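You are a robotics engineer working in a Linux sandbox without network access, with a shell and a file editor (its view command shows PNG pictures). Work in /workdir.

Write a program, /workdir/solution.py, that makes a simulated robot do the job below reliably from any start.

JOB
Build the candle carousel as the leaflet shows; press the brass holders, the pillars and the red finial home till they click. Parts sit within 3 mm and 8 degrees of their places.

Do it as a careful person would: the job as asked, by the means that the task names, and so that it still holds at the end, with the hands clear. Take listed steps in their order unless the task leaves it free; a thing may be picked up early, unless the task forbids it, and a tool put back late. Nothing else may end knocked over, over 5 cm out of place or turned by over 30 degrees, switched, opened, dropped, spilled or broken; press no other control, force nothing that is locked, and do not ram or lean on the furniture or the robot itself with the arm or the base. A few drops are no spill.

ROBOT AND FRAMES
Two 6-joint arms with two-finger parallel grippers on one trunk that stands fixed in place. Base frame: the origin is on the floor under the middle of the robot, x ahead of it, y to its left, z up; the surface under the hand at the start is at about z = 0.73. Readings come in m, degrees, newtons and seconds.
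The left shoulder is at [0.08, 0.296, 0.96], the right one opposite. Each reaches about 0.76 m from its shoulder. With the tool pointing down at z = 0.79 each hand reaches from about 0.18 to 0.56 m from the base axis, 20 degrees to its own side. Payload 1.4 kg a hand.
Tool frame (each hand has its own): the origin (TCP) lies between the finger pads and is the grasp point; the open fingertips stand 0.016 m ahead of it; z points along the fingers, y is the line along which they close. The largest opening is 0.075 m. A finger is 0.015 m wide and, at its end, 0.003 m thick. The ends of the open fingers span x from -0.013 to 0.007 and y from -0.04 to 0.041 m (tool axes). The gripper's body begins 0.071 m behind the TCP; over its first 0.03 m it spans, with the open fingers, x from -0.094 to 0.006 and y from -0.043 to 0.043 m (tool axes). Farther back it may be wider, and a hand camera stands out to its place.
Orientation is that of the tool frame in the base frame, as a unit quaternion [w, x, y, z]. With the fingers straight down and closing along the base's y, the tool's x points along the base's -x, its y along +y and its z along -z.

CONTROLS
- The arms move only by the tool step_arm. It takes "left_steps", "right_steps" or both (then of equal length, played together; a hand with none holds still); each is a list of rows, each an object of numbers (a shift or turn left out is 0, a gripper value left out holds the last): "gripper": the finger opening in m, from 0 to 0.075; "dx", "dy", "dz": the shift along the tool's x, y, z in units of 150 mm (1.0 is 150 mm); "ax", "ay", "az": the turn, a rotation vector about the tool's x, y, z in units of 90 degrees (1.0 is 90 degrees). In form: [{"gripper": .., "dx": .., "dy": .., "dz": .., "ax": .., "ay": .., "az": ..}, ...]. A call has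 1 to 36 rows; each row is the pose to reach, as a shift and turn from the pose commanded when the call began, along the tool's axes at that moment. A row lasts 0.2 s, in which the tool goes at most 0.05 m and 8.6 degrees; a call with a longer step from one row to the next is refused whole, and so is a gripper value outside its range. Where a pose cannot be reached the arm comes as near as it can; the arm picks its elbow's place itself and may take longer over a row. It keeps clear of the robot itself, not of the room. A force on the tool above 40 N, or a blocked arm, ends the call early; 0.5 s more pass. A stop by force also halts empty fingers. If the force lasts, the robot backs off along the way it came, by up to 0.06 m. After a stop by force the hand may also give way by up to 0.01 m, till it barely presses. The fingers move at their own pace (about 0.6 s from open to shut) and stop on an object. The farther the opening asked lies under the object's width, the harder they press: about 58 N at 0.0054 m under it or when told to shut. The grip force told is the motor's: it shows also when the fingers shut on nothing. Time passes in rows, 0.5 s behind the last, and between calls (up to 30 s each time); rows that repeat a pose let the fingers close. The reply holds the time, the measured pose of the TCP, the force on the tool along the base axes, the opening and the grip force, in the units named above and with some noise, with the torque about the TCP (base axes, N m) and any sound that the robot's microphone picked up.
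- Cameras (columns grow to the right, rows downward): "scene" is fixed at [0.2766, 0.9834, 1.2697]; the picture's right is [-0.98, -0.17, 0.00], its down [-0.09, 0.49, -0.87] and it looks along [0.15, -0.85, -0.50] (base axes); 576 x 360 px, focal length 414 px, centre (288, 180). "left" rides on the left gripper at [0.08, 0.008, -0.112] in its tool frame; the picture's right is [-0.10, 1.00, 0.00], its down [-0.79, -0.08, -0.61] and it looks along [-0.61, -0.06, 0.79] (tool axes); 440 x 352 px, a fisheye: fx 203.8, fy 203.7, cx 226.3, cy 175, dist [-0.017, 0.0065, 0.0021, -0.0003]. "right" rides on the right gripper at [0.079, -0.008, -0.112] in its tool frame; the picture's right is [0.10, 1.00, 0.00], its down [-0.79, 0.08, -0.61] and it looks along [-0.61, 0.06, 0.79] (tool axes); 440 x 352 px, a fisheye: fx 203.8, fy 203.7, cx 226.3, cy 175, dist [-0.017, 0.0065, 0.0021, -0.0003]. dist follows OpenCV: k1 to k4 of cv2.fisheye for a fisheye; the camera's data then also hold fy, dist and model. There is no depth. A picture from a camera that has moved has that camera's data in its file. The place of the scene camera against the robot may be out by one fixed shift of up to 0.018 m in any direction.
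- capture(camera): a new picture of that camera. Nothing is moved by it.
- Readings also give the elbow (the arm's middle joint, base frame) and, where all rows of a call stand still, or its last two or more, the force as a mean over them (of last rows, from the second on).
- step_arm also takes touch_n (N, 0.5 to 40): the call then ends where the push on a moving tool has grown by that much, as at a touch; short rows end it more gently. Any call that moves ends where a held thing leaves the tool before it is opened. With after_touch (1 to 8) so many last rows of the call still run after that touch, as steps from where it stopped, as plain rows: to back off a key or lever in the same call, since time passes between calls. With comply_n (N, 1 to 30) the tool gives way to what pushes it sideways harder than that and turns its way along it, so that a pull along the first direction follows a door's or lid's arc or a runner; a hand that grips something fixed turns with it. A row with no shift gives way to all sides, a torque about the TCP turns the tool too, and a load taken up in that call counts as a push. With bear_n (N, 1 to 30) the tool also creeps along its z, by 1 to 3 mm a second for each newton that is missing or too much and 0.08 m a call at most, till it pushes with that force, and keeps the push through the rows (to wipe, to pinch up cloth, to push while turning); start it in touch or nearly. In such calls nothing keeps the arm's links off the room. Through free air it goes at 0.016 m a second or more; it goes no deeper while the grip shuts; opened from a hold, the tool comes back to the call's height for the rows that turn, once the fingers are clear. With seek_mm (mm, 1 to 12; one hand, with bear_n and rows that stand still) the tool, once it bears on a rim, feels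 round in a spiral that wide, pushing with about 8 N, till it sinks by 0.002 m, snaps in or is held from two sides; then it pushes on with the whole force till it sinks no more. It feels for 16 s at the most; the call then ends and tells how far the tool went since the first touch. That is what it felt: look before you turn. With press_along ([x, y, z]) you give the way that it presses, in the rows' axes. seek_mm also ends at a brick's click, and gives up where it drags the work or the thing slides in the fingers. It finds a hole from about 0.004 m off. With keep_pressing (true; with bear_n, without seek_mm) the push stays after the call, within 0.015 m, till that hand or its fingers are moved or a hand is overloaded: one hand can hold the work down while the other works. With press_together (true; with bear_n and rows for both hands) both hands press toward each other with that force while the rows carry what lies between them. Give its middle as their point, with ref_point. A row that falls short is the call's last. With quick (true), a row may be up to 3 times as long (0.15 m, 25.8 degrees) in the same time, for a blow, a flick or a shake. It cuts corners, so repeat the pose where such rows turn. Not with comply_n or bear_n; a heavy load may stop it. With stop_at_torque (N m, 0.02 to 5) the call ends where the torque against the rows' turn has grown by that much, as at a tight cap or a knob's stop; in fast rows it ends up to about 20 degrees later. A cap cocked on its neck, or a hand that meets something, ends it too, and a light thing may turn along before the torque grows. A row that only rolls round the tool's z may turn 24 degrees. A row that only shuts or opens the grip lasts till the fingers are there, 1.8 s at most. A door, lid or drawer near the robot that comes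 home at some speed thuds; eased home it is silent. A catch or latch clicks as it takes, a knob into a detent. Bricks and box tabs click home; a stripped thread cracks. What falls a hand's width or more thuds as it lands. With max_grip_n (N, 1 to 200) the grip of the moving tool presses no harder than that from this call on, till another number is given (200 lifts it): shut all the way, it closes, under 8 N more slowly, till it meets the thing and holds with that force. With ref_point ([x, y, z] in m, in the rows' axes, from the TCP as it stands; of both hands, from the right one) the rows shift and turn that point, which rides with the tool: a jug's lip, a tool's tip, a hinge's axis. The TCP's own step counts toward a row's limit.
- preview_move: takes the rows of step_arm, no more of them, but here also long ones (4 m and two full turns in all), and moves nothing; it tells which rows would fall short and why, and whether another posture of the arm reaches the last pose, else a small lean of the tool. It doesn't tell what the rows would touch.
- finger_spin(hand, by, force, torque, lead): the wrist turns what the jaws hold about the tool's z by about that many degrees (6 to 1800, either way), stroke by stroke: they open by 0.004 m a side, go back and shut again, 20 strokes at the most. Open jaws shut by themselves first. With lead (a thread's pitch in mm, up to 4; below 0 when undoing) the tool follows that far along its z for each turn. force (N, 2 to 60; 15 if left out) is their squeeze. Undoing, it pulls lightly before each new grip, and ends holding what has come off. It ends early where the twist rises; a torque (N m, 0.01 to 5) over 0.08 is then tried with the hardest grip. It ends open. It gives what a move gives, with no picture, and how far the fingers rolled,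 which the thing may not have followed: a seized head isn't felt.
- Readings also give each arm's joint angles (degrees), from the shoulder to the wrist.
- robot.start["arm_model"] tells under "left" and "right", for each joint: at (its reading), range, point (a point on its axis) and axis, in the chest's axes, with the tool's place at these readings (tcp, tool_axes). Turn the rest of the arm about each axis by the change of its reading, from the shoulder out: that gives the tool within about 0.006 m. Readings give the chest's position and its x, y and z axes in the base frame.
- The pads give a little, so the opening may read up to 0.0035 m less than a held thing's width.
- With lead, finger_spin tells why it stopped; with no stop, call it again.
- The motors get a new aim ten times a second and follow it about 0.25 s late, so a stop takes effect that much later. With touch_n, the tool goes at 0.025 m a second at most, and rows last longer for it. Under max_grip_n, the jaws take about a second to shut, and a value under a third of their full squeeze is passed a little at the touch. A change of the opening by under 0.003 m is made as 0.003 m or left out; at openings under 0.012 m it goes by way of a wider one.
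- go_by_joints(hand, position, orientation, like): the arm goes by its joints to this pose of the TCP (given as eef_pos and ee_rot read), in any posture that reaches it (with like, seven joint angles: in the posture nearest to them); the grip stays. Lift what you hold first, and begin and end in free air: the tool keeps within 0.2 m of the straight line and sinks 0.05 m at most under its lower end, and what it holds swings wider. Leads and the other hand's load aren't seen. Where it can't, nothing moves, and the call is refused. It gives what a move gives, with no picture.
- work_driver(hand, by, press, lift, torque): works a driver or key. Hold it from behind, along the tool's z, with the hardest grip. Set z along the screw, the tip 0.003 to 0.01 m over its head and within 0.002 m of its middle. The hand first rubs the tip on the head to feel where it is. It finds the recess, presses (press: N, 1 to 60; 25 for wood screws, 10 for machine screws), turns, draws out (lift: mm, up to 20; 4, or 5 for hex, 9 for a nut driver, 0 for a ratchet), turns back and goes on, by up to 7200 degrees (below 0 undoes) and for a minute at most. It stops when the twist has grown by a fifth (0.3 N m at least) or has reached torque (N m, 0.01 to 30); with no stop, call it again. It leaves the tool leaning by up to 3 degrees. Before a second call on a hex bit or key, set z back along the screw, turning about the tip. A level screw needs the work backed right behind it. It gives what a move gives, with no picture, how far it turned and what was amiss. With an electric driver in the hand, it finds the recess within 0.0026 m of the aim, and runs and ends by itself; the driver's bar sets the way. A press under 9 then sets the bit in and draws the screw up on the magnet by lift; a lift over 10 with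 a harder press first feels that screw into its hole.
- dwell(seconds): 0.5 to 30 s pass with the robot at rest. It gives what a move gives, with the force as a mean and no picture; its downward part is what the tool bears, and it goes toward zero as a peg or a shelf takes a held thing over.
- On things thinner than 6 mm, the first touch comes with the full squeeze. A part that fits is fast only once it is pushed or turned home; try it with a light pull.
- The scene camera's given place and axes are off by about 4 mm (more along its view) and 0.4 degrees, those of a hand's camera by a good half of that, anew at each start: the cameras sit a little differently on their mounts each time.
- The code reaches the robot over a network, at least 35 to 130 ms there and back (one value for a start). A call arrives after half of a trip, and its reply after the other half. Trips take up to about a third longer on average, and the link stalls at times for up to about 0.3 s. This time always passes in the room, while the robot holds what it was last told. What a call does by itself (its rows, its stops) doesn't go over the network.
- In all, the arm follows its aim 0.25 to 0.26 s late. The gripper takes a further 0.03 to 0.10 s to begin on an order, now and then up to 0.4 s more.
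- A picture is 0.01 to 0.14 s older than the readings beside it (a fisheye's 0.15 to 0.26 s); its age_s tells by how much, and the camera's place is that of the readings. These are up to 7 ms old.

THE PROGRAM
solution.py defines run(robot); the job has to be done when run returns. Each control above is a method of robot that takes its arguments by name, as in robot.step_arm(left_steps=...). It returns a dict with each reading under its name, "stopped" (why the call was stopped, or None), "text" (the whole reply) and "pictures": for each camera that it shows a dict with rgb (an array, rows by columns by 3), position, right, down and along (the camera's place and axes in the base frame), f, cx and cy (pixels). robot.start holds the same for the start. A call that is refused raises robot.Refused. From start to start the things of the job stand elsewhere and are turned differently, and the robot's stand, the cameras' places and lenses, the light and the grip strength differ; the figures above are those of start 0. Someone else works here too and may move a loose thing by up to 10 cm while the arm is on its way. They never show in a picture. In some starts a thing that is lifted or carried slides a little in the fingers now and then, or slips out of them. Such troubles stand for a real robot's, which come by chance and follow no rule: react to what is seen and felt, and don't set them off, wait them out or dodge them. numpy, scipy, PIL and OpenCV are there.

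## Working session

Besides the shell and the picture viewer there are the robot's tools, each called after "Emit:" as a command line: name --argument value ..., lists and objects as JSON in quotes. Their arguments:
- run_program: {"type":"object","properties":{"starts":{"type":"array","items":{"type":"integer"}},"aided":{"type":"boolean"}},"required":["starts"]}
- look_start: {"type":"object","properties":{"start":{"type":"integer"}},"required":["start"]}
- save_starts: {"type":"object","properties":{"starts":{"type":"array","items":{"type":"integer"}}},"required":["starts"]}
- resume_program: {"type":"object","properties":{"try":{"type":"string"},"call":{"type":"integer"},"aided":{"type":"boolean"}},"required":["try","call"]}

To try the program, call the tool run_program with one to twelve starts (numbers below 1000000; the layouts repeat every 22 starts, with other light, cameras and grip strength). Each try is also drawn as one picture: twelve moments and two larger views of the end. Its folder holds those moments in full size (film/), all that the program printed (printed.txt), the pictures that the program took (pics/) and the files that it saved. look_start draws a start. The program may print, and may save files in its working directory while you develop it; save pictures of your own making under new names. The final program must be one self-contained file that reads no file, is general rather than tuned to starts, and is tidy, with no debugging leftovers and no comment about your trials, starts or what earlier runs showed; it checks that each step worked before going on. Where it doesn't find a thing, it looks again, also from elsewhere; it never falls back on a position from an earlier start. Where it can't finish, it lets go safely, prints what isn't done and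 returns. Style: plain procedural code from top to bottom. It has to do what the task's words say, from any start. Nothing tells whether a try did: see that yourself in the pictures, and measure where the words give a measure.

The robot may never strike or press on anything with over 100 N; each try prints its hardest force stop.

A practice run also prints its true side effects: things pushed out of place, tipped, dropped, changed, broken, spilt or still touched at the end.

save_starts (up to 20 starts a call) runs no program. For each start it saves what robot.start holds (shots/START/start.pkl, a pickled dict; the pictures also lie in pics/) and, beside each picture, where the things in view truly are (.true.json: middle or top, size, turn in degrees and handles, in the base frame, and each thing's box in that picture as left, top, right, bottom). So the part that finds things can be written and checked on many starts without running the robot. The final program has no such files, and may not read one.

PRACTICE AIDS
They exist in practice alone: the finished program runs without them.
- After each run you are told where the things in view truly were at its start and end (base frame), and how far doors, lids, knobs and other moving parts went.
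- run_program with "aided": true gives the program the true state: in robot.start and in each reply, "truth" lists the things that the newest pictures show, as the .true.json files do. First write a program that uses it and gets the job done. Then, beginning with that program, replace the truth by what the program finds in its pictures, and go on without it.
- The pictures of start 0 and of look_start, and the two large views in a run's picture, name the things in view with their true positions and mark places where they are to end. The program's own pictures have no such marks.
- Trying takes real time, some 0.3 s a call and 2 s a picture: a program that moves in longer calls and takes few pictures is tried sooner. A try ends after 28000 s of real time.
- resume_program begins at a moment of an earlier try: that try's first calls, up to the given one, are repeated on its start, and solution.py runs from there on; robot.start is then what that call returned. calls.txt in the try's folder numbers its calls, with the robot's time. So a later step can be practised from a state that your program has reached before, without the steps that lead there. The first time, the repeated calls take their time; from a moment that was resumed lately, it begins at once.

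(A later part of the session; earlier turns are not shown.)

```bash
cd /workdir && cat src/60* src/70* src/72*
```

```text
# ---------------------------------------------------------------- choosing where to look from

def vantages(hand, X, across, ahead, n=2500):
    """Tool poses, best first, from which this hand's camera sees the points X and much of the kit, if it can square to the
    direction `across`. They keep clear of the other arm, also at the joint angles `ahead`."""
    target, mount, other = X.mean(0), ARM[hand]['mount'], OTHER[hand]
    azimuth, rise = bearing(hand, target) + RNG.uniform(-110, 110, n), RNG.uniform(8 if target[2] < MAT + .1 else -5, 60, n)
    reach = RNG.uniform(.13, .33, n)
    sight = (spin(2, np.radians(azimuth)) @ spin(1, np.radians(rise)))[:, :3, 0]
    eye = target - sight * reach[:, None]
    T = pointing(np.zeros(3), azimuth + RNG.uniform(-45, 45, n), 90 - rise - RNG.uniform(-5, 40, n))
    T[:, :3, 3] = eye - T[:, :3, :3] @ mount[:3, 3]
    seen, Q = unit(apply(inv(T @ mount), X)), inverse(hand, T)
    clear = (seen[..., 1] < -.2) | ((np.abs(seen[..., 0]) < .18) & (seen[..., 1] < .05))
    good = (leeway(Q) > 4) & (clear & (seen[..., 2] > .76)).all(1)
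    T, Q, eye, sight, reach = T[good], Q[good], eye[good], sight[good], reach[good]
    if not len(T):
        return T
    scene = obstacles(hand) + [body for q in ahead for body in arm_bodies(other, q, WIDE)]
    load = [name for name in WORLD if WORLD[name]['parent'] == other]
    gap = room(hand, Q, own_balls(hand), scene + [dict(b, T=pose(-.05 * UP) @ b['T']) for b in bodies(('seen', 'solid')) if b['names'][0] in load])
    balls, radius = arm_balls(other, ARM[other]['true'], hand_balls(ARM[other]['opening']))
    scene, shown = [b for b in bodies(('seen',)) if b['names'][0] not in load], np.zeros(len(T))
    for x in X:
        D = unit(eye - x)
        blocked = ((balls - x) @ D.T > 0) & (norm(balls - x)[:, None] ** 2 - ((balls - x) @ D.T) ** 2 < (radius[:, None] + .002) ** 2)
        shown += ~blocked.any(0) & (cast([b for b in scene if distance(b, x[None])[0] > .001], x, D)[0] > reach)
    marks = unit(apply(inv(T @ mount), apply(where('base'), .108 * ring(1, .5)[0] + .02 * UP)))
    kit = ((marks[..., 1] < .15) & (marks[..., 2] > .62)).mean(1)
    score = shown / len(X) * .13 / reach * np.minimum(gap / .03, 1) * (.3 + .7 * kit) * (.15 + norm(np.cross(sight, across)) ** 2)
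    order = np.argsort(.08 * travel(Q, ARM[hand]['true']) - score)
    return T[order[gap[order] > .018]]


def watch(robot, hand, X, across, ahead=()):
    """Takes the hand to a place from which its camera sees the points X."""
    return any(go(robot, hand, T, WIDE) for T in vantages(hand, X, across, ahead)[:5])


# ---------------------------------------------------------------- finding the kit

def in_kit(x, y, z=0):
    return where('kit') @ pose(np.array([x, y, z]) / 1000)


def lay_out(T):
    """Enters the kit as it is packed."""
    WORLD.clear()
    add('kit', T)
    add('base', T, 'kit')
    add('crossbar', in_kit(118, -240, 12.5), 'kit')
    for i in range(4):
        add(f'candle {i}', in_kit(-145, -170 - 60 * i), 'kit')
    for i in range(2):
        add(f'pillar {i}', in_kit(25, -165 - 65 * i, 3), 'kit')


def guess_kit(view, count):
    """The poses within the robot's reach at which a plan of the kit matches a plan view of the picture best."""
    step, weights, scores, yaws = .005, np.array([1, .7, .25]), [], np.radians([0, -8, 8, -16, 16])
    X = np.dstack(np.meshgrid(np.arange(.07, .98, step), np.arange(-.75, .9, step), MAT + .008, indexing='ij'))
    seen = lookup(view['mask'], project(view, X)).astype(np.float32)
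    picture = np.float32(lookup(view['colours'], project(view, X)) * weights * seen[..., None])
    P = np.dstack(np.meshgrid(np.arange(-46, 47) * step, np.arange(-90, 91) * step, 0, indexing='ij'))
    plan = [b for b in SHAPES['kit'] + SHAPES['base'] if b['role'] != 'solid']
    colours = np.array([MATERIALS[b['colour']][:3] for b in plan] + [MATERIALS['table'][:3]]) * weights
    for yaw in yaws:
        Y = P @ turn(UP * yaw)
        used = np.float32((np.abs(Y[..., :2] + [.02, 0]) < [.195, .43]).all(2))
        model = np.float32(colours[cast(plan, 20 * UP, unit(Y.reshape(-1, 3) - 20 * UP))[1]].reshape(Y.shape) * used[..., None])
        n, both, squares, model_squares, *sums = [cv2.matchTemplate(np.ascontiguousarray(a), np.ascontiguousarray(b), cv2.TM_CCORR) for a, b in
                                                  [(seen, used), (picture, model), ((picture ** 2).sum(2), used), (seen, (model ** 2).sum(2))]
                                                  + [(picture[..., c], used) for c in range(3)] + [(seen, model[..., c]) for c in range(3)]]
        a, b = np.array(sums[:3]), np.array(sums[3:])
        spreads = np.maximum((n * squares - (a * a).sum(0)) * (n * model_squares - (b * b).sum(0)), 1e5)
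        scores.append((n * both - (a * b).sum(0)) / np.sqrt(spreads) * np.minimum(n / 5000, 1) - .3 * abs(yaw))
    score, X, found = np.max(scores, 0), X[46:-46, 90:-90], []
    for _ in range(count):
        i = np.unravel_index(score.argmax(), score.shape)
        found.append(pose((*X[i][:2], MAT)) @ spin(2, yaws[np.argmax(scores, 0)[i]]))
        score[norm(X - X[i]) < .07] = -2
    return found


# bearing from the shoulder, distance, tilt and yaw of poses that overlook the table (left arm; mirrored for the right)
OVERLOOKS = [(-35, .3, 12, -15), (0, .38, 22, 0), (-50, .23, 0, -10), (5, .19, 0, 0), (42, .28, 6, 10)]


def overlook(robot, hand, toward, reach, tilt, yaw):
    point = SHOULDER[hand] + reach * turn(UP * np.radians(SIDE[hand] * toward))[:, 0] + UP * (.05 if tilt > 10 else .025)
    return go(robot, hand, pointing(point, SIDE[hand] * yaw, tilt), WIDE)


def park(robot, hand):
    if norm(where(hand)[:3, 3] - SHOULDER[hand] - [.2, .035 * SIDE[hand], .025]) > .03:
        overlook(robot, hand, 10, .2, 0, 10)


def look_down(robot, hand, point, swing=0):
    """A view from high above on a point of the table."""
    toward, distance = SIDE[hand] * bearing(hand, point), norm(point[:2] - SHOULDER[hand][:2])
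    reach = np.clip(distance - .08, .2, .38)
    overlook(robot, hand, toward, reach, np.clip(np.degrees(np.arctan2(distance - reach + .08, .34)) - 15, -10, 35), toward / 2 + swing)
    return look(robot, hand, bare=ARM[hand]['opening'] > WIDE - .002)


def find_kit(robot, hand):
    """Ties an arm to the kit, and enters the kit if it is not known yet; returns the view that did it, or None."""
    known = 'kit' in WORLD
    for place in OVERLOOKS:
        overlook(robot, hand, *place)
        view = shoot(robot, hand, bare=True)
        expected = view['T']
        for guess in guess_kit(view, 4) + ([where('kit')] if known else []):
            if not known:
                lay_out(guess)
            view['T'] = where('kit') @ inv(guess) @ expected
            for _ in range(2):
                locate(view, spread((12, 12, 7), 2.5), spread(.01, .01))
            say('  kit', hand, guess[:2, 3], 'fit %.2f' % view['fit'])  #D
            if view['fit'] > .45:
                if not known:
                    camera = inv(where('kit')) @ view['T']
                    kit = expected @ inv(camera)
                    lay_out(pose((*kit[:2, 3], MAT)) @ spin(2, rotvec(kit[:3, :3])[2]))
                    view['T'] = where('kit') @ camera
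                learn(hand, error_gain(hand, ARM[hand]['true'], expected[:3, 3]), expected, view)
                return view
        if not known:
            WORLD.clear()
    return None


# ---------------------------------------------------------------- finding loose parts

# how a part may lie: degrees between its axis and the vertical
RESTS = {'holder': (0, 42, 105, 180), 'fir': (0, 90, 101), 'finial': (0, 90, 114), 'candle': (0, 90), 'pillar': (0, 90),
         'turntable': (0, 29, 42, 108), 'fan': (0,), 'crossbar': (0,), 'base': (0,)}
SHADES = np.array([[.5, -.5, 0], [.5, .5, .35], [0, 0, 1]])


def shown(kind):
    return [body for body in SHAPES[kind] if body['role'] in VISIBLE]


def middle(name):
    return apply(where(name), apply(SHAPES[WORLD[name]['kind']][0]['T'], SHAPES[WORLD[name]['kind']][0]['middle']))


def resting(kind, R):
    """How high a part's origin lies above the ground when it is turned by R."""
    if kind == 'crossbar':
        return 0 * R[..., 2, 2]
    r, z = np.vstack([body['profile'] for body in shown(kind) if 'profile' in body]).T
    return (r * norm(R[..., :2, 2])[..., None] - z * R[..., 2, 2, None]).max(-1)


def grounds(X):
    """The heights of table, mat and base, each with the mask of the points X that may rest on it."""
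    x, y, _ = apply(inv(where('kit')), X).T
    off_mat = np.maximum(np.abs(x + .02) - .17, np.abs(y) - .4)
    off_base = norm(X[:, :2] - where('base')[:2, 3]) - .108
    on_table = (x > -.245) & (x < .19) & (y < .455) & (y > -.58)
    return [(TABLE, on_table & (off_mat > -.003)), (MAT, (off_mat < .015) & (off_base > 0)), (MAT + .02, off_base < .005)]


def evidence(view, without):
    """For each material, from -1 to 1: how much more each pixel looks like it than like the known scene; and that scene's depth."""
    y, x = np.mgrid[:224:2, :view['mask'].shape[1]:2]
    scene, names = bodies(VISIBLE, without) + [b for b in bodies(('solid',)) if b['colour'] == 'room'], list(MATERIALS)
    depth, index = cast(scene, view['T'][:3, 3], rays(view, np.column_stack([x.ravel(), y.ravel()]) + .5))
    label = np.array([-1 if b['role'] == 'solid' else names.index(b['colour']) for b in scene] + [names.index('room')])[index]
    depth, label = [a.reshape(x.shape).repeat(2, 0).repeat(2, 1) for a in (depth, label)]
    colours, usable = view['colours'][:224], (view['mask'][:224] > 0) & (label >= 0)
    mat = usable & (label == 0)
    shades = (colours - np.median(colours[mat] if mat.any() else colours.reshape(-1, 3), 0)) @ SHADES.T
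    like = [(1 + (((shades - SHADES @ m[:3]) / m[3:]) ** 2).sum(2) / 5) ** -4 / np.prod(m[3:]) for m in MATERIALS.values()]
    for name, weight in (('white', 8000), ('rack', 1500)):
        like[names.index(name)] += weight * (view['image'][:224].min(2) > 230)
    known = sum((cv2.dilate(np.float32(label == i), np.ones((3, 3))) + .05) * p for i, p in enumerate(like)) + 1
    return {name: np.float32((1.05 * p - known) / (.95 * p + known) * usable) for name, p in zip(names, like)}, depth


def sightings(kind, views, proofs, count):
    """The likeliest places of the middles of parts of this kind, by the colour of their main body."""
    body, step = shown(kind)[-1 if kind == 'fan' else 0], .004
    x, y = np.meshgrid(np.arange(-.27, .2, step), np.arange(-.58, .48, step), indexing='ij')
    X = apply(where('kit'), np.column_stack([x.ravel(), y.ravel(), 0 * x.ravel()]))
    width = .06 if kind == 'fan' else .5 * norm(body['size'][::2]) if kind == 'crossbar' else .7 * body['profile'][:, 0].max()
    options = []
    for height in (0, .013, .03):
        total, seen = 0, .7
        for view, (proof, _) in zip(views, proofs):
            uv = project(view, (X + UP * height).reshape(x.shape + (3,)))
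            total += lookup(np.pad(np.maximum(proof[body['colour']], 0), ((0, 1), (0, 0))), uv)
            seen += lookup(view['mask'], uv)
        options.append(cv2.GaussianBlur(np.float32(total / seen), (0, 0), .7 * width / step).ravel())
    score, found = np.max(options, 0) - 2 * ~np.any([ok for _, ok in grounds(X)], 0), []
    while len(found) < count and score.max() > .03:
        i = score.argmax()
        found.append(X[i] + UP * (0, .013, .03)[np.argmax(options, 0)[i]])
        score[norm(X - X[i]) < width + .018] = -2
    return found


def match(kind, views, proofs, point, radius):
    """Lays each way in which the part may rest near a point over the views; returns scores and poses, best first."""
    parts, turns = shown(kind), {'fan': range(0, 36, 6), 'crossbar': range(0, 180, 6)}.get(kind, range(0, 360, 15))
    R = np.array([spin(2, np.radians(a)) @ spin(1, np.radians(t)) for t in RESTS[kind] for a in (turns if t % 180 or kind in ('fan', 'crossbar') else [0])])
    centre = SHAPES[kind][0]['middle']
    reach = max(norm(apply(b['T'], b['middle']) - centre) + b['reach'] for b in parts[:3])
    x, y = np.meshgrid(*[np.linspace(-radius, radius, 21)] * 2)
    X = point * [1, 1, 0] + np.column_stack([x.ravel(), y.ravel(), 0 * x.ravel()])
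    X = np.vstack([X[ok] + UP * z for z, ok in grounds(X)])
    if not len(X):
        return []
    T = pose(UP * resting(kind, R[:, :3, :3])[:, None] - apply(R, centre[None])[:, 0] * [1, 1, 0]) @ R
    heights, total, area = apply(T, centre[None])[:, 0], np.zeros((len(T), len(X))), np.zeros(len(T))
    for view, (proof, depth) in zip(views, proofs):
        eye, at = view['T'][:3, 3], project(view, point)
        scale = 1.1 * view['f'][0] / norm(point - eye)
        if not lookup(cv2.dilate(view['mask'], np.ones((9, 9))), at[None]):
            continue
        pixel = max(reach * scale / 24, .7)
        inner, outer = [np.arange(-n, n + 1) * pixel for n in (int(reach * scale / pixel) + 2, int((reach + 1.5 * radius + .03) * scale / pixel) + 4)]
        D, uv = rays(view, at + np.dstack(np.meshgrid(inner, inner)).reshape(-1, 2)), at + np.dstack(np.meshgrid(outer, outer))
        open_ = lookup(np.float32(depth > norm(point - eye) - .015), uv) * (np.abs(uv - view['centre']) < [220, 175]).all(2) * (uv[..., 1] < 223)
        patches = {b['colour']: np.float32(lookup(proof[b['colour']], uv) * open_) for b in parts}
        for i in range(len(T)):
            _, index = cast([dict(b, T=pose(point - heights[i]) @ T[i] @ b['T']) for b in parts], eye, D)
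            label = np.array([b['colour'] for b in parts] + [''])[index].reshape(len(inner), -1)
            scores = sum(cv2.matchTemplate(patch, np.float32(label == colour), cv2.TM_CCORR) for colour, patch in patches.items())
            total[i] += lookup(scores, (project(view, X + heights[i]) - at) / pixel + (len(scores) - 1) / 2)[:] * pixel ** 2
            area[i] += (index >= 0).sum() * pixel ** 2 * (lookup(view['mask'], uv) * open_)[len(scores) // 2:, len(scores) // 2:][:len(inner), :len(inner)][label != ''].mean()
    best = total.argmax(1)
    return sorted([(total[i, j] / (np.median(area) + 30), pose(X[j]) @ T[i]) for i, j in enumerate(best)], key=lambda item: -item[0])


def cover(name, views, proofs):
    """How well the colours within the thing's outline agree with it: the sum over its pixels in plain sight, and their number."""
    parts, total, area = [b for b in bodies(VISIBLE) if b['names'][0] == name], 0, 0
    for view, (proof, depth) in zip(views, proofs):
        size = int(1.2 * view['f'][0] * max(norm(apply(b['T'], b['middle']) - middle(name)) + b['reach'] for b in parts) / norm(middle(name) - view['T'][:3, 3]))
        offsets = np.arange(-size, size + 1, 1 + size // 40)
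        uv = (project(view, middle(name)).round() + np.dstack(np.meshgrid(offsets, offsets)).reshape(-1, 2)).astype(int)
        uv = uv[(uv >= 0).all(1) & (uv < depth.shape[::-1]).all(1)]
        t, index = cast(parts, view['T'][:3, 3], rays(view, uv))
        seen = (t < depth[uv[:, 1], uv[:, 0]]) & (view['mask'][uv[:, 1], uv[:, 0]] > 0)
        total += sum(proof[b['colour']][uv[:, 1], uv[:, 0]][seen & (index == i)].sum() for i, b in enumerate(parts)) * (1 + size // 40) ** 2
        area += seen.sum() * (1 + size // 40) ** 2
    return total, area


def face_holes(name, views, period):
    """Turns a thing about its axis to where its holes are darkest and the firs on it greenest."""
    T, holes, scores = where(name), SHAPES[WORLD[name]['kind']][0]['holes'], []
    firs = [other for other in WORLD if WORLD[other]['parent'] == name and WORLD[other]['kind'] == 'fir']
    turns = np.radians(np.arange(-period / 2, period / 2, 2))
    for a in turns:
        put(name, T @ spin(2, a))
        X, score = apply(where(name), holes[:, :3]), 0
        for view in views:
            around = project(view, X[:, None] + np.vstack([np.zeros(3), 1.9 * holes[0, 3] * ring(1, 1)[0] @ T[:3, :3].T]))
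            light = lookup(view['colours'], around)[..., 2]
            score += np.sum(np.clip(np.sort(light[:, 1:], 1)[:, 1] - light[:, 0], 0, .5) * lookup(view['mask'], around[:, 0]))
            for fir in firs:
                uv = project(view, apply(where(fir), UP * np.array([[.02], [.034], [.046]])))
                score += np.mean(np.clip(lookup(view['colours'], uv) @ [-1, 1, 0], 0, 1) * lookup(view['mask'], uv))
        scores.append(score)
    put(name, T @ spin(2, turns[np.argmax(np.convolve(scores, [1, 2, 1], 'same') - .15 * np.abs(turns))]))


def examine(name, views, guesses):
    """Measures a loose part from each of some guesses at its pose and keeps the best; tells whether edges and colours agree with that."""
    proofs, results = [evidence(view, (name,)) for view in views], []
    for T in guesses:
        put(name, T)
        upright = abs(T[2, 2]) > .99
        doubt = spread((3, 3, 4 if WORLD[name]['kind'] == 'turntable' and len(views) > 1 else 1), (1.5, 1.5, 4) if upright else (3, 3, 7))
        share = fit({name: doubt}, views, wide=upright)
        if WORLD[name]['kind'] == 'turntable':
            face_holes(name, views, 120)
            share = fit({name: doubt}, views)
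        results.append((share - .1 * (T[2, 2] < -.9),) + cover(name, views, proofs) + (where(name),))
    scale = np.median([area for _, _, area, _ in results]) + 30
    share, total, area, T = max(results, key=lambda result: result[0] + result[1] / scale)
    say('   examine', name, ' '.join('t%.0f:%.2f+%.2f' % (angle(r[3][:3, 2], UP), r[0], r[1] / scale) for r in results))  #D
    put(name, T)
    WORLD[name]['views'] = views
    return min(share, total / (area + 30)) > .15 and share + total / (area + 30) > .6


def distinct(matches, count):
    """The best few of the matches that differ clearly in the direction of their axis."""
    kept = []
    for score, T in matches:
        if len(kept) < count and score > matches[0][0] - .2 and all(angle(T[:3, 2], other[:3, 2]) > 35 for other in kept):
            kept.append(T)
    return kept


def nearest(views, point, count):
    """The indices of the nearest views that show a point."""
    showing = [i for i, view in enumerate(views) if lookup(view['mask'], project(view, point[None]))[0]]
    return sorted(showing, key=lambda i: norm(views[i]['T'][:3, 3] - point))[:count]


def leash(kind):
    """How far from a sighting a part's middle may lie."""
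    return .035 if kind in ('fan', 'turntable', 'crossbar', 'pillar', 'base') else .018


def spot(names, views):
    """Enters those of the missing parts that the views show."""
    for kind in dict.fromkeys(name.split()[0] for name in names):
        missing, proofs, found = [name for name in names if name.split()[0] == kind], [evidence(view, ()) for view in views], []
        for point in sightings(kind, views, proofs, len(missing) + 3):
            near = nearest(views, point, 3)
            found.append((match(kind, [views[i] for i in near], [proofs[i] for i in near], point, leash(kind)), [views[i] for i in near]))
        for matches, near in sorted([item for item in found if item[0] and item[0][0][0] > .1], key=lambda item: -item[0][0][0]):
            point = apply(matches[0][1], SHAPES[kind][0]['middle'])
            if missing and all(norm(middle(other) - point) > .02 for other in WORLD if WORLD[other]['kind'] == kind):
                add(missing[0], matches[0][1])
                if examine(missing[0], near, distinct(matches, 3)):
                    missing.pop(0)
                else:
                    del WORLD[missing[0]]


def still_there(name, view):
    """Checks and refines a part's pose with a close view."""
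    kind, point = WORLD[name]['kind'], middle(name)
    if WORLD[name]['parent']:
        return examine(name, [view], [where(name)])
    matches = match(kind, [view], [evidence(view, (name,))], point, .018)
    if not matches or matches[0][0] < .2:
        return False
    views = [view] + WORLD[name]['views'][:2] * int(norm(apply(matches[0][1], SHAPES[kind][0]['middle']) - point) < .014)
    return examine(name, views, [where(name)] * (len(views) > 1) + distinct(matches, 4))


PARTS = ['fan', 'turntable', 'crossbar'] + [f'{kind} {i}' for kind, n in (('pillar', 2), ('fir', 3), ('holder', 4), ('candle', 4)) for i in range(n)] + ['finial']
SURVEY = [('left', -120, 120), ('left', -90, 340), ('right', -120, -110), ('right', -60, -370)]


def survey(robot, views=(), near=None):
    """Looks over the table until every part is known; if given, first around the point `near`. Tells whether all are."""
    views = list(views)
    for attempt in range(3):
        places = [(hand, in_kit(x + 40 * attempt, y + 50 * (0, 1, -1)[attempt])[:3, 3]) for hand, x, y in SURVEY]
        if near is not None and not attempt:
            hand = min(SIDE, key=lambda h: norm(near - SHOULDER[h]))
            places = [(hand, near + [0, y, 0]) for y in (-.06, .06)]
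        for hand, point in places:
            park(robot, OTHER[hand])
            views.append(look_down(robot, hand, point, 25 * (0, 1, -1)[attempt]))
        spot([name for name in PARTS if name not in WORLD], views)
        if all(name in WORLD for name in PARTS):
            return True
    return False
```

```bash
cd /workdir && cat src/80* src/87* src/90*
```

```text
# ---------------------------------------------------------------- choosing how to hold a part

PAD = np.array([-.002, 0, .008])
# in mm: the width between the pads, the opening to come and go with, the places along the part to hold it by, and how deep it sits in its seat
GRIPS = {'holder': (21.4, 40, (21, 24), 9), 'pillar': (17.6, 32, (62, 82, 117), 11), 'turntable': (7, 32, (95, 130), 23.5),
         'fir': (26, 39, (20, 24), 7), 'candle': (14, 28, (38, 48), 16), 'crossbar': (25, 36, (-68, -26, 0, 18, 26, 68), 58),
         'fan': (30, 44, (27, 30), 40), 'finial': (19.6, 33, (9, 12, 15), 9)}
# the rests on which a part may be laid down for a new grip
LAYS = {'holder': (42, 105), 'fir': (90,), 'finial': (0, 90), 'candle': (90,), 'pillar': (90,), 'turntable': (29,), 'fan': (0,), 'crossbar': (0,)}
REGRIP = 1.6


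def likes(kind):
    """The turns about its axis that leave a part alike."""
    return spin(2, np.radians(range(0, 360, {'turntable': 120, 'crossbar': 180}.get(kind, 10))))


@functools.cache
def holds(kind):
    """The ways to hold a part, as tool poses in its frame."""
    width, _, places, _ = GRIPS[kind]
    if kind == 'crossbar':
        return np.array([pose((0, y / 1000, .005)) @ spin(1, np.radians(across)) @ pointing(np.zeros(3), 90, along) @ pose(-PAD - UP * less)
                         for y in places for along in range(-32, 49, 8) for across in range(-36, 37, 6) for less in (.002, .004)])
    yaws, shallow = (range(0, 120, 12), (0,)) if kind == 'turntable' else ((0,), (0, .003))
    G = np.array([pointing(UP * s / 1000, yaw, tilt) @ pose(-PAD - UP * less) for s in places for tilt in range(-119, 120, 7) for yaw in yaws for less in shallow])
    balls = hand_balls(width / 1000)
    X = apply(G, balls[:, :3]).reshape(-1, 3)
    gap = np.min([distance(body, X) for body in SHAPES[kind] if 'profile' in body], 0).reshape(len(G), -1) - balls[:, 3]
    by_flange = [pointing(UP * .0107, 0, tilt) @ pose(-PAD) for tilt in range(-175, 180, 10) if kind == 'holder' and abs(tilt) > 50]
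    return np.array([*G[(gap > np.where(balls[:, 2] < -.07, .004, -.0007)).all(1)], *by_flange])


def awkward(kind, G):
    """How ill the holds G suit the seating of a part."""
    lean = np.degrees(np.arctan2(-G[:, 2, 0], -G[:, 2, 2]))
    pad = apply(G, PAD[None])[:, 0]
    shallow = np.abs(pad[:, 2] - .005) if kind == 'crossbar' else norm(pad[:, :2])
    return (lean / np.where(lean > 0, 50, 32)) ** 2 + (G[:, 2, 1] / .45) ** 2 + (norm(pad) / .14) ** 2 + 80 * shallow


def backed(T, distance):
    return T @ pose((0, 0, -distance))


def strain(hand, name, T, rise):
    """How tight it is for the open hand to reach the tool poses T along its fingers, and to rise from them; infinite where it cannot."""
    shape, T = T.shape[:-2], T.reshape(-1, 4, 4)
    cost, live = np.full(len(T), np.inf), np.nonzero(T[:, 2, 2] < -.2)[0]
    live = live[leeway(inverse(hand, T[live])) > 2]
    T = T[live]
    Q = inverse(hand, np.array([T, backed(T, .02), backed(T, .05), pose(UP * rise / 2) @ T, pose(UP * rise) @ T]))
    slack, gap = leeway(Q).min(0), np.full(len(live), .015)
    scene, balls = obstacles(hand, [name], False), hand_balls(GRIPS[WORLD[name]['kind']][1] / 1000)
    for q in Q:
        good = (slack > 2) & (gap > .0005)
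        gap[good] = np.minimum(gap[good], room(hand, q[good], balls, scene, .007, .015))
    good = (slack > 2) & (gap > .0005)
    stretch = np.maximum(62 - np.degrees(Q[0, good, 2]), 0) / 25
    cost[live[good]] = (.003 / (gap[good] + .001)) ** 2 + (4 / slack[good]) ** 2 + stretch ** 2
    return cost.reshape(shape)


def seating(hand, name, G, seats):
    """For each hold: the cost of the best way to seat the part, and the part's pose then."""
    kind = WORLD[name]['kind']
    goals = (np.array(seats)[:, None] @ likes(kind)).reshape(-1, 4, 4)
    cost = strain(hand, name, goals @ G[:, None], GRIPS[kind][3] / 1000 + .014)
    return cost.min(1) + awkward(kind, G), goals[cost.argmin(1)]


def free_rests(name):
    """Poses in which the part could lie on the mat, clear of all else."""
    kind, n = WORLD[name]['kind'], 3000
    R = spin(2, RNG.uniform(0, 2 * np.pi, n)) @ spin(1, np.radians(RNG.choice(LAYS[kind], n)))
    T = where('kit') @ pose(np.column_stack([RNG.uniform(-.16, .05, n), RNG.uniform(-.36, .36, n), resting(kind, R[:, :3, :3])])) @ R
    balls = load_balls(kind)
    X = apply(T, balls[:, :3]).reshape(-1, 3)
    gap = np.min([distance(b, X) for b in bodies(('seen', 'solid'), [name]) if b['colour'] != 'mat'], 0).reshape(n, -1) - balls[:, 3]
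    on_mat = (np.abs(apply(inv(where('kit')), X)[:, :2] + [.02, 0]) < [.16, .39]).all(1).reshape(n, -1)
    return T[((gap > .018) & on_mat).all(1)][:max(30000 // len(holds(kind)), 40)]


def laying(hand, name, G, rests):
    """The cost of the hand at each rest with each hold, and the part's pose then."""
    goals = rests[:, None] @ spin(2, np.radians([0, 180] if WORLD[name]['kind'] != 'turntable' else [0, 120, 240]))
    cost = strain(hand, name, goals @ G[:, None, None], .03)
    return cost.min(2), goals[np.arange(len(rests)), cost.argmin(2)]


def detours(name, seats):
    """Rests for the part, each with the cost of seating it from there."""
    rests, G = free_rests(name), holds(WORLD[name]['kind'])
    direct, at_rest = [np.concatenate([costs(hand, name, G, goals)[0] for hand in SIDE]) for costs, goals in ((seating, seats), (laying, rests))]
    onward = direct
    for _ in range(2):
        values = (at_rest + onward[:, None]).min(0) + REGRIP
        onward = np.minimum(direct, (at_rest + values).min(1))
    return rests[np.isfinite(values)], values[np.isfinite(values)]


def choose(hand, name, G, seats, detour):
    """For each hold: the cost of the rest of the work, the pose to bring the part to, and whether that is its seat."""
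    cost, goals = seating(hand, name, G, seats)
    if detour is None or not len(detour[0]):
        return cost, goals, np.full(len(G), True)
    lay, poses = laying(hand, name, G, detour[0])
    best, ways = (lay + detour[1]).argmin(1), np.arange(len(G))
    via = lay[ways, best] + detour[1][best]
    return np.minimum(cost, via), np.where((cost <= via)[:, None, None], goals, poses[ways, best]), cost <= via


def plan(name, seats, detour=None):
    """The best way to take a loose part: its cost, the hand and the tool's pose."""
    kind, options = WORLD[name]['kind'], [(np.inf, None, None)]
    for hand in SIDE:
        T = where(name) @ likes(kind) @ holds(kind)[:, None]
        take = strain(hand, name, T, .04)
        for tried in WORLD[name].get('tried', ()):
            take += 1.5 * np.exp(-(angle(T[..., :3, 1] * np.sign(T[..., :3, 1] @ tried[:3, 1])[..., None], tried[:3, 1]) + angle(T[..., :3, 2], tried[:3, 2])) / 25)
        ways = np.nonzero(np.isfinite(take.min(1)))[0]
        if len(ways):
            cost = take[ways].min(1) + choose(hand, name, holds(kind)[ways], seats, detour)[0]
            way = ways[cost.argmin()]
            options.append((cost.min(), hand, T[way, take[way].argmin()]))
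    return min(options, key=lambda option: option[0])


# ---------------------------------------------------------------- turning the turntable

def azimuth(point):
    """Degrees about the spindle, from the side that faces the robot."""
    x, y = where('turntable')[:2, 3] - point[:2]
    return np.degrees(np.arctan2(y, x))


def strokes(wanted):
    """Ways to turn the turntable by its spindle, best first: the hand, its poses and the turn they give."""
    foot, yaws, found = where('turntable')[:3, 3], np.arange(-70, 71, 5) * np.sign(wanted), []
    for hand in SIDE:
        for lean in (25, 35, 45, 55):
            T = pointing(foot + UP * .133, yaws, lean) @ pose(-PAD + UP * .002)
            cost = strain(hand, 'turntable', T, .005)
            for count in range(2, min(int(round(abs(wanted) / 5)), 24) + 1):
                for first in range(len(yaws) - count):
                    worst = cost[first:first + count + 1].max()
                    if worst < 3:
                        found.append((worst - count / 8, hand, T[first:first + count + 1], 5 * count * np.sign(wanted)))
    return [way[1:] for way in sorted(found, key=lambda way: way[0])]


def turn_spindle(robot, hand, T, turned):
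    """One stroke: takes the spindle lightly at the first of the poses T and lets go at the last."""
    park(robot, OTHER[hand])
    if not go(robot, hand, backed(T[0], .05), WIDE):
        return False
    follow_turntable([look(robot, hand, bare=True)])
    top = apply(where('turntable'), UP * .133) - where('turntable')[:3, 3]
    start = pose(.6 * top * [1, 1, 0]) @ T[0]
    glide(robot, hand, start, opening=.04)
    settle(robot, hand, PAD, apply(start, PAD), np.array([.0025, .0025, .004]), 2)
    grip(robot, hand, 0, 5)
    say('  spindle', hand, 'opening %.1f' % (ARM[hand]['opening'] * 1000), 'F', ARM[hand]['force'])  #D
    if holding(hand, 'turntable'):
        foot, before = pose(where('turntable')[:3, 3]), where(hand)
        arc = foot @ spin(2, np.radians(np.linspace(0, turned, len(T)))) @ inv(foot) @ before
        drive(robot, hand, ease(inverse(hand, arc), .008))
        put('turntable', where('turntable') @ spin(2, change(before, where(hand))[5]))
        say('  turned %.0f' % D(change(before, where(hand))[5]), 'miss', mm(change(arc[-1], where(hand))).round(1), 'F', ARM[hand]['force'])  #D
    grip(robot, hand, .04)
    glide(robot, hand, backed(where(hand), .06), .014)
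    grip(robot, hand, WIDE)
    follow_turntable([look(robot, hand, touched=True)])
    rekeep(1)  #D
    return True


def bring_hole(robot):
    """Turns the turntable until an empty hole faces the robot."""
    for _ in range(5):
        at = min([azimuth(seat_pose(seat)[:3, 3]) for seat in free_seats('fir')], key=abs)
        say('  hole at %.0f' % at)  #D
        if abs(at) < 20 or not any(turn_spindle(robot, *way) for way in strokes(-at)[:40:8]):
            return


# ---------------------------------------------------------------- the job

SPINDLE = 6  # mm from the mat to the seated spindle's foot


def free_seats(kind):
    """The seats for this kind of part that are still empty, the farthest from the robot first."""
    seats = {'holder': [('base', (x, y, 11.5)) for x, y in HOLDER_HOLES],
             'pillar': [('base', (x, y, 9)) for x, y in PILLAR_HOLES],
             'turntable': [('base', (0, 0, SPINDLE))],
             'fir': [('turntable', (float(x), float(y), 27)) for x, y in FIR_HOLES],
             'candle': [('base', (x, y, 23.7)) for x, y in HOLDER_HOLES],
             'crossbar': [('base', (0, 0, 135))],
             'fan': [('turntable', (0, 0, 146))],
             'finial': [('turntable', (0, 0, 177))]}[kind]
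    taken = [thing['seat'] for thing in WORLD.values() if thing['seated']]
    return sorted([seat for seat in seats if seat not in taken], key=lambda seat: seat_pose(seat)[0, 3] * (1 if kind == 'fir' else -1))


def carry(robot, hand, name, seat, goals, detour):
    """Brings the held part to its seat, or to a rest from which it can be taken better."""
    for _ in range(3):
        if name not in WORLD or WORLD[name]['parent'] != hand or not holding(hand, name):
            break
        if WORLD[name]['kind'] not in ('crossbar', 'turntable', 'fan'):
            closing = WORLD[name]['T'][1, :2]
            put(name, where(name) @ spin(2, np.arctan2(closing[1], closing[0]) - np.pi / 2))
        G = inv(WORLD[name]['T'])[None]
        cost, goal, final = choose(hand, name, G, goals, detour)
        if cost[0] > 6:
            cost, goal, final = choose(hand, name, G, goals, detours(name, goals))
        say('  carry', name, 'cost %.1f' % cost[0], 'to seat' if final[0] else 'to rest')  #D
        if not np.isfinite(cost[0]):
            break
        park(robot, OTHER[hand])
        insert(robot, hand, name, seat, goal[0]) if final[0] else lay_down(robot, hand, name, goal[0])
    if name in WORLD and WORLD[name]['parent'] == hand:
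        if holding(hand, name):
            return put_away(robot, hand, name)
        lose(robot, name)


def put_away(robot, hand, name):
    """Lays a held part down wherever that is easiest."""
    cost, goals = laying(hand, name, inv(WORLD[name]['T'])[None], free_rests(name))
    park(robot, OTHER[hand])
    return any(lay_down(robot, hand, name, goals[0, i]) for i in np.argsort(cost[0])[:3] if np.isfinite(cost[0, i]))


def build(robot, kind):
    """Seats all parts of a kind; tells whether that is done."""
    stuck = 0
    for _ in range(4 + 5 * len(free_seats(kind))):
        if not free_seats(kind):
            break
        checkpoint(kind)  #D
        names = [name for name in PARTS if name.split()[0] == kind and name in WORLD and not WORLD[name]['seated']]
        if not names:
            survey(robot)
            continue
        if kind == 'fir':
            bring_hole(robot)
        seat = free_seats(kind)[0]
        goals = [seat_pose(seat) @ spin(2, np.radians(a)) for a in ((-15, 0, 15, 30) if kind == 'turntable' else (0,))]
        cost, name = min((plan(name, goals)[0], name) for name in names)
        detour = detours(name, goals) if cost > 2.8 else None
        if detour is not None:
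            cost, name = min((plan(name, goals, detour)[0], name) for name in names)
        say(kind.upper(), name, np.round(seat[1]), 'cost %.1f' % cost)  #D
        if not np.isfinite(cost):
            say('  no plan', rel(name))  #D
            stuck += 1
            if stuck > 2:
                break
            lose(robot, name)
            continue
        hand = take(robot, name, goals, detour)
        if hand:
            carry(robot, hand, name, seat, goals, detour)
    return not free_seats(kind)


def run(robot):
    wake(robot)
    views = [find_kit(robot, hand) for hand in SIDE]
    if not all(views):
        print('Not done: the kit was not found.')
        return
    survey(robot, views)
    assemble(robot)


def assemble(robot):
    for kind in ('holder', 'pillar', 'turntable', 'fir', 'candle', 'crossbar', 'fan', 'finial'):
        if not build(robot, kind):
            print(f'Not done: the {kind} step and those after it.')
            break
    for hand in SIDE:
        park(robot, hand)
```

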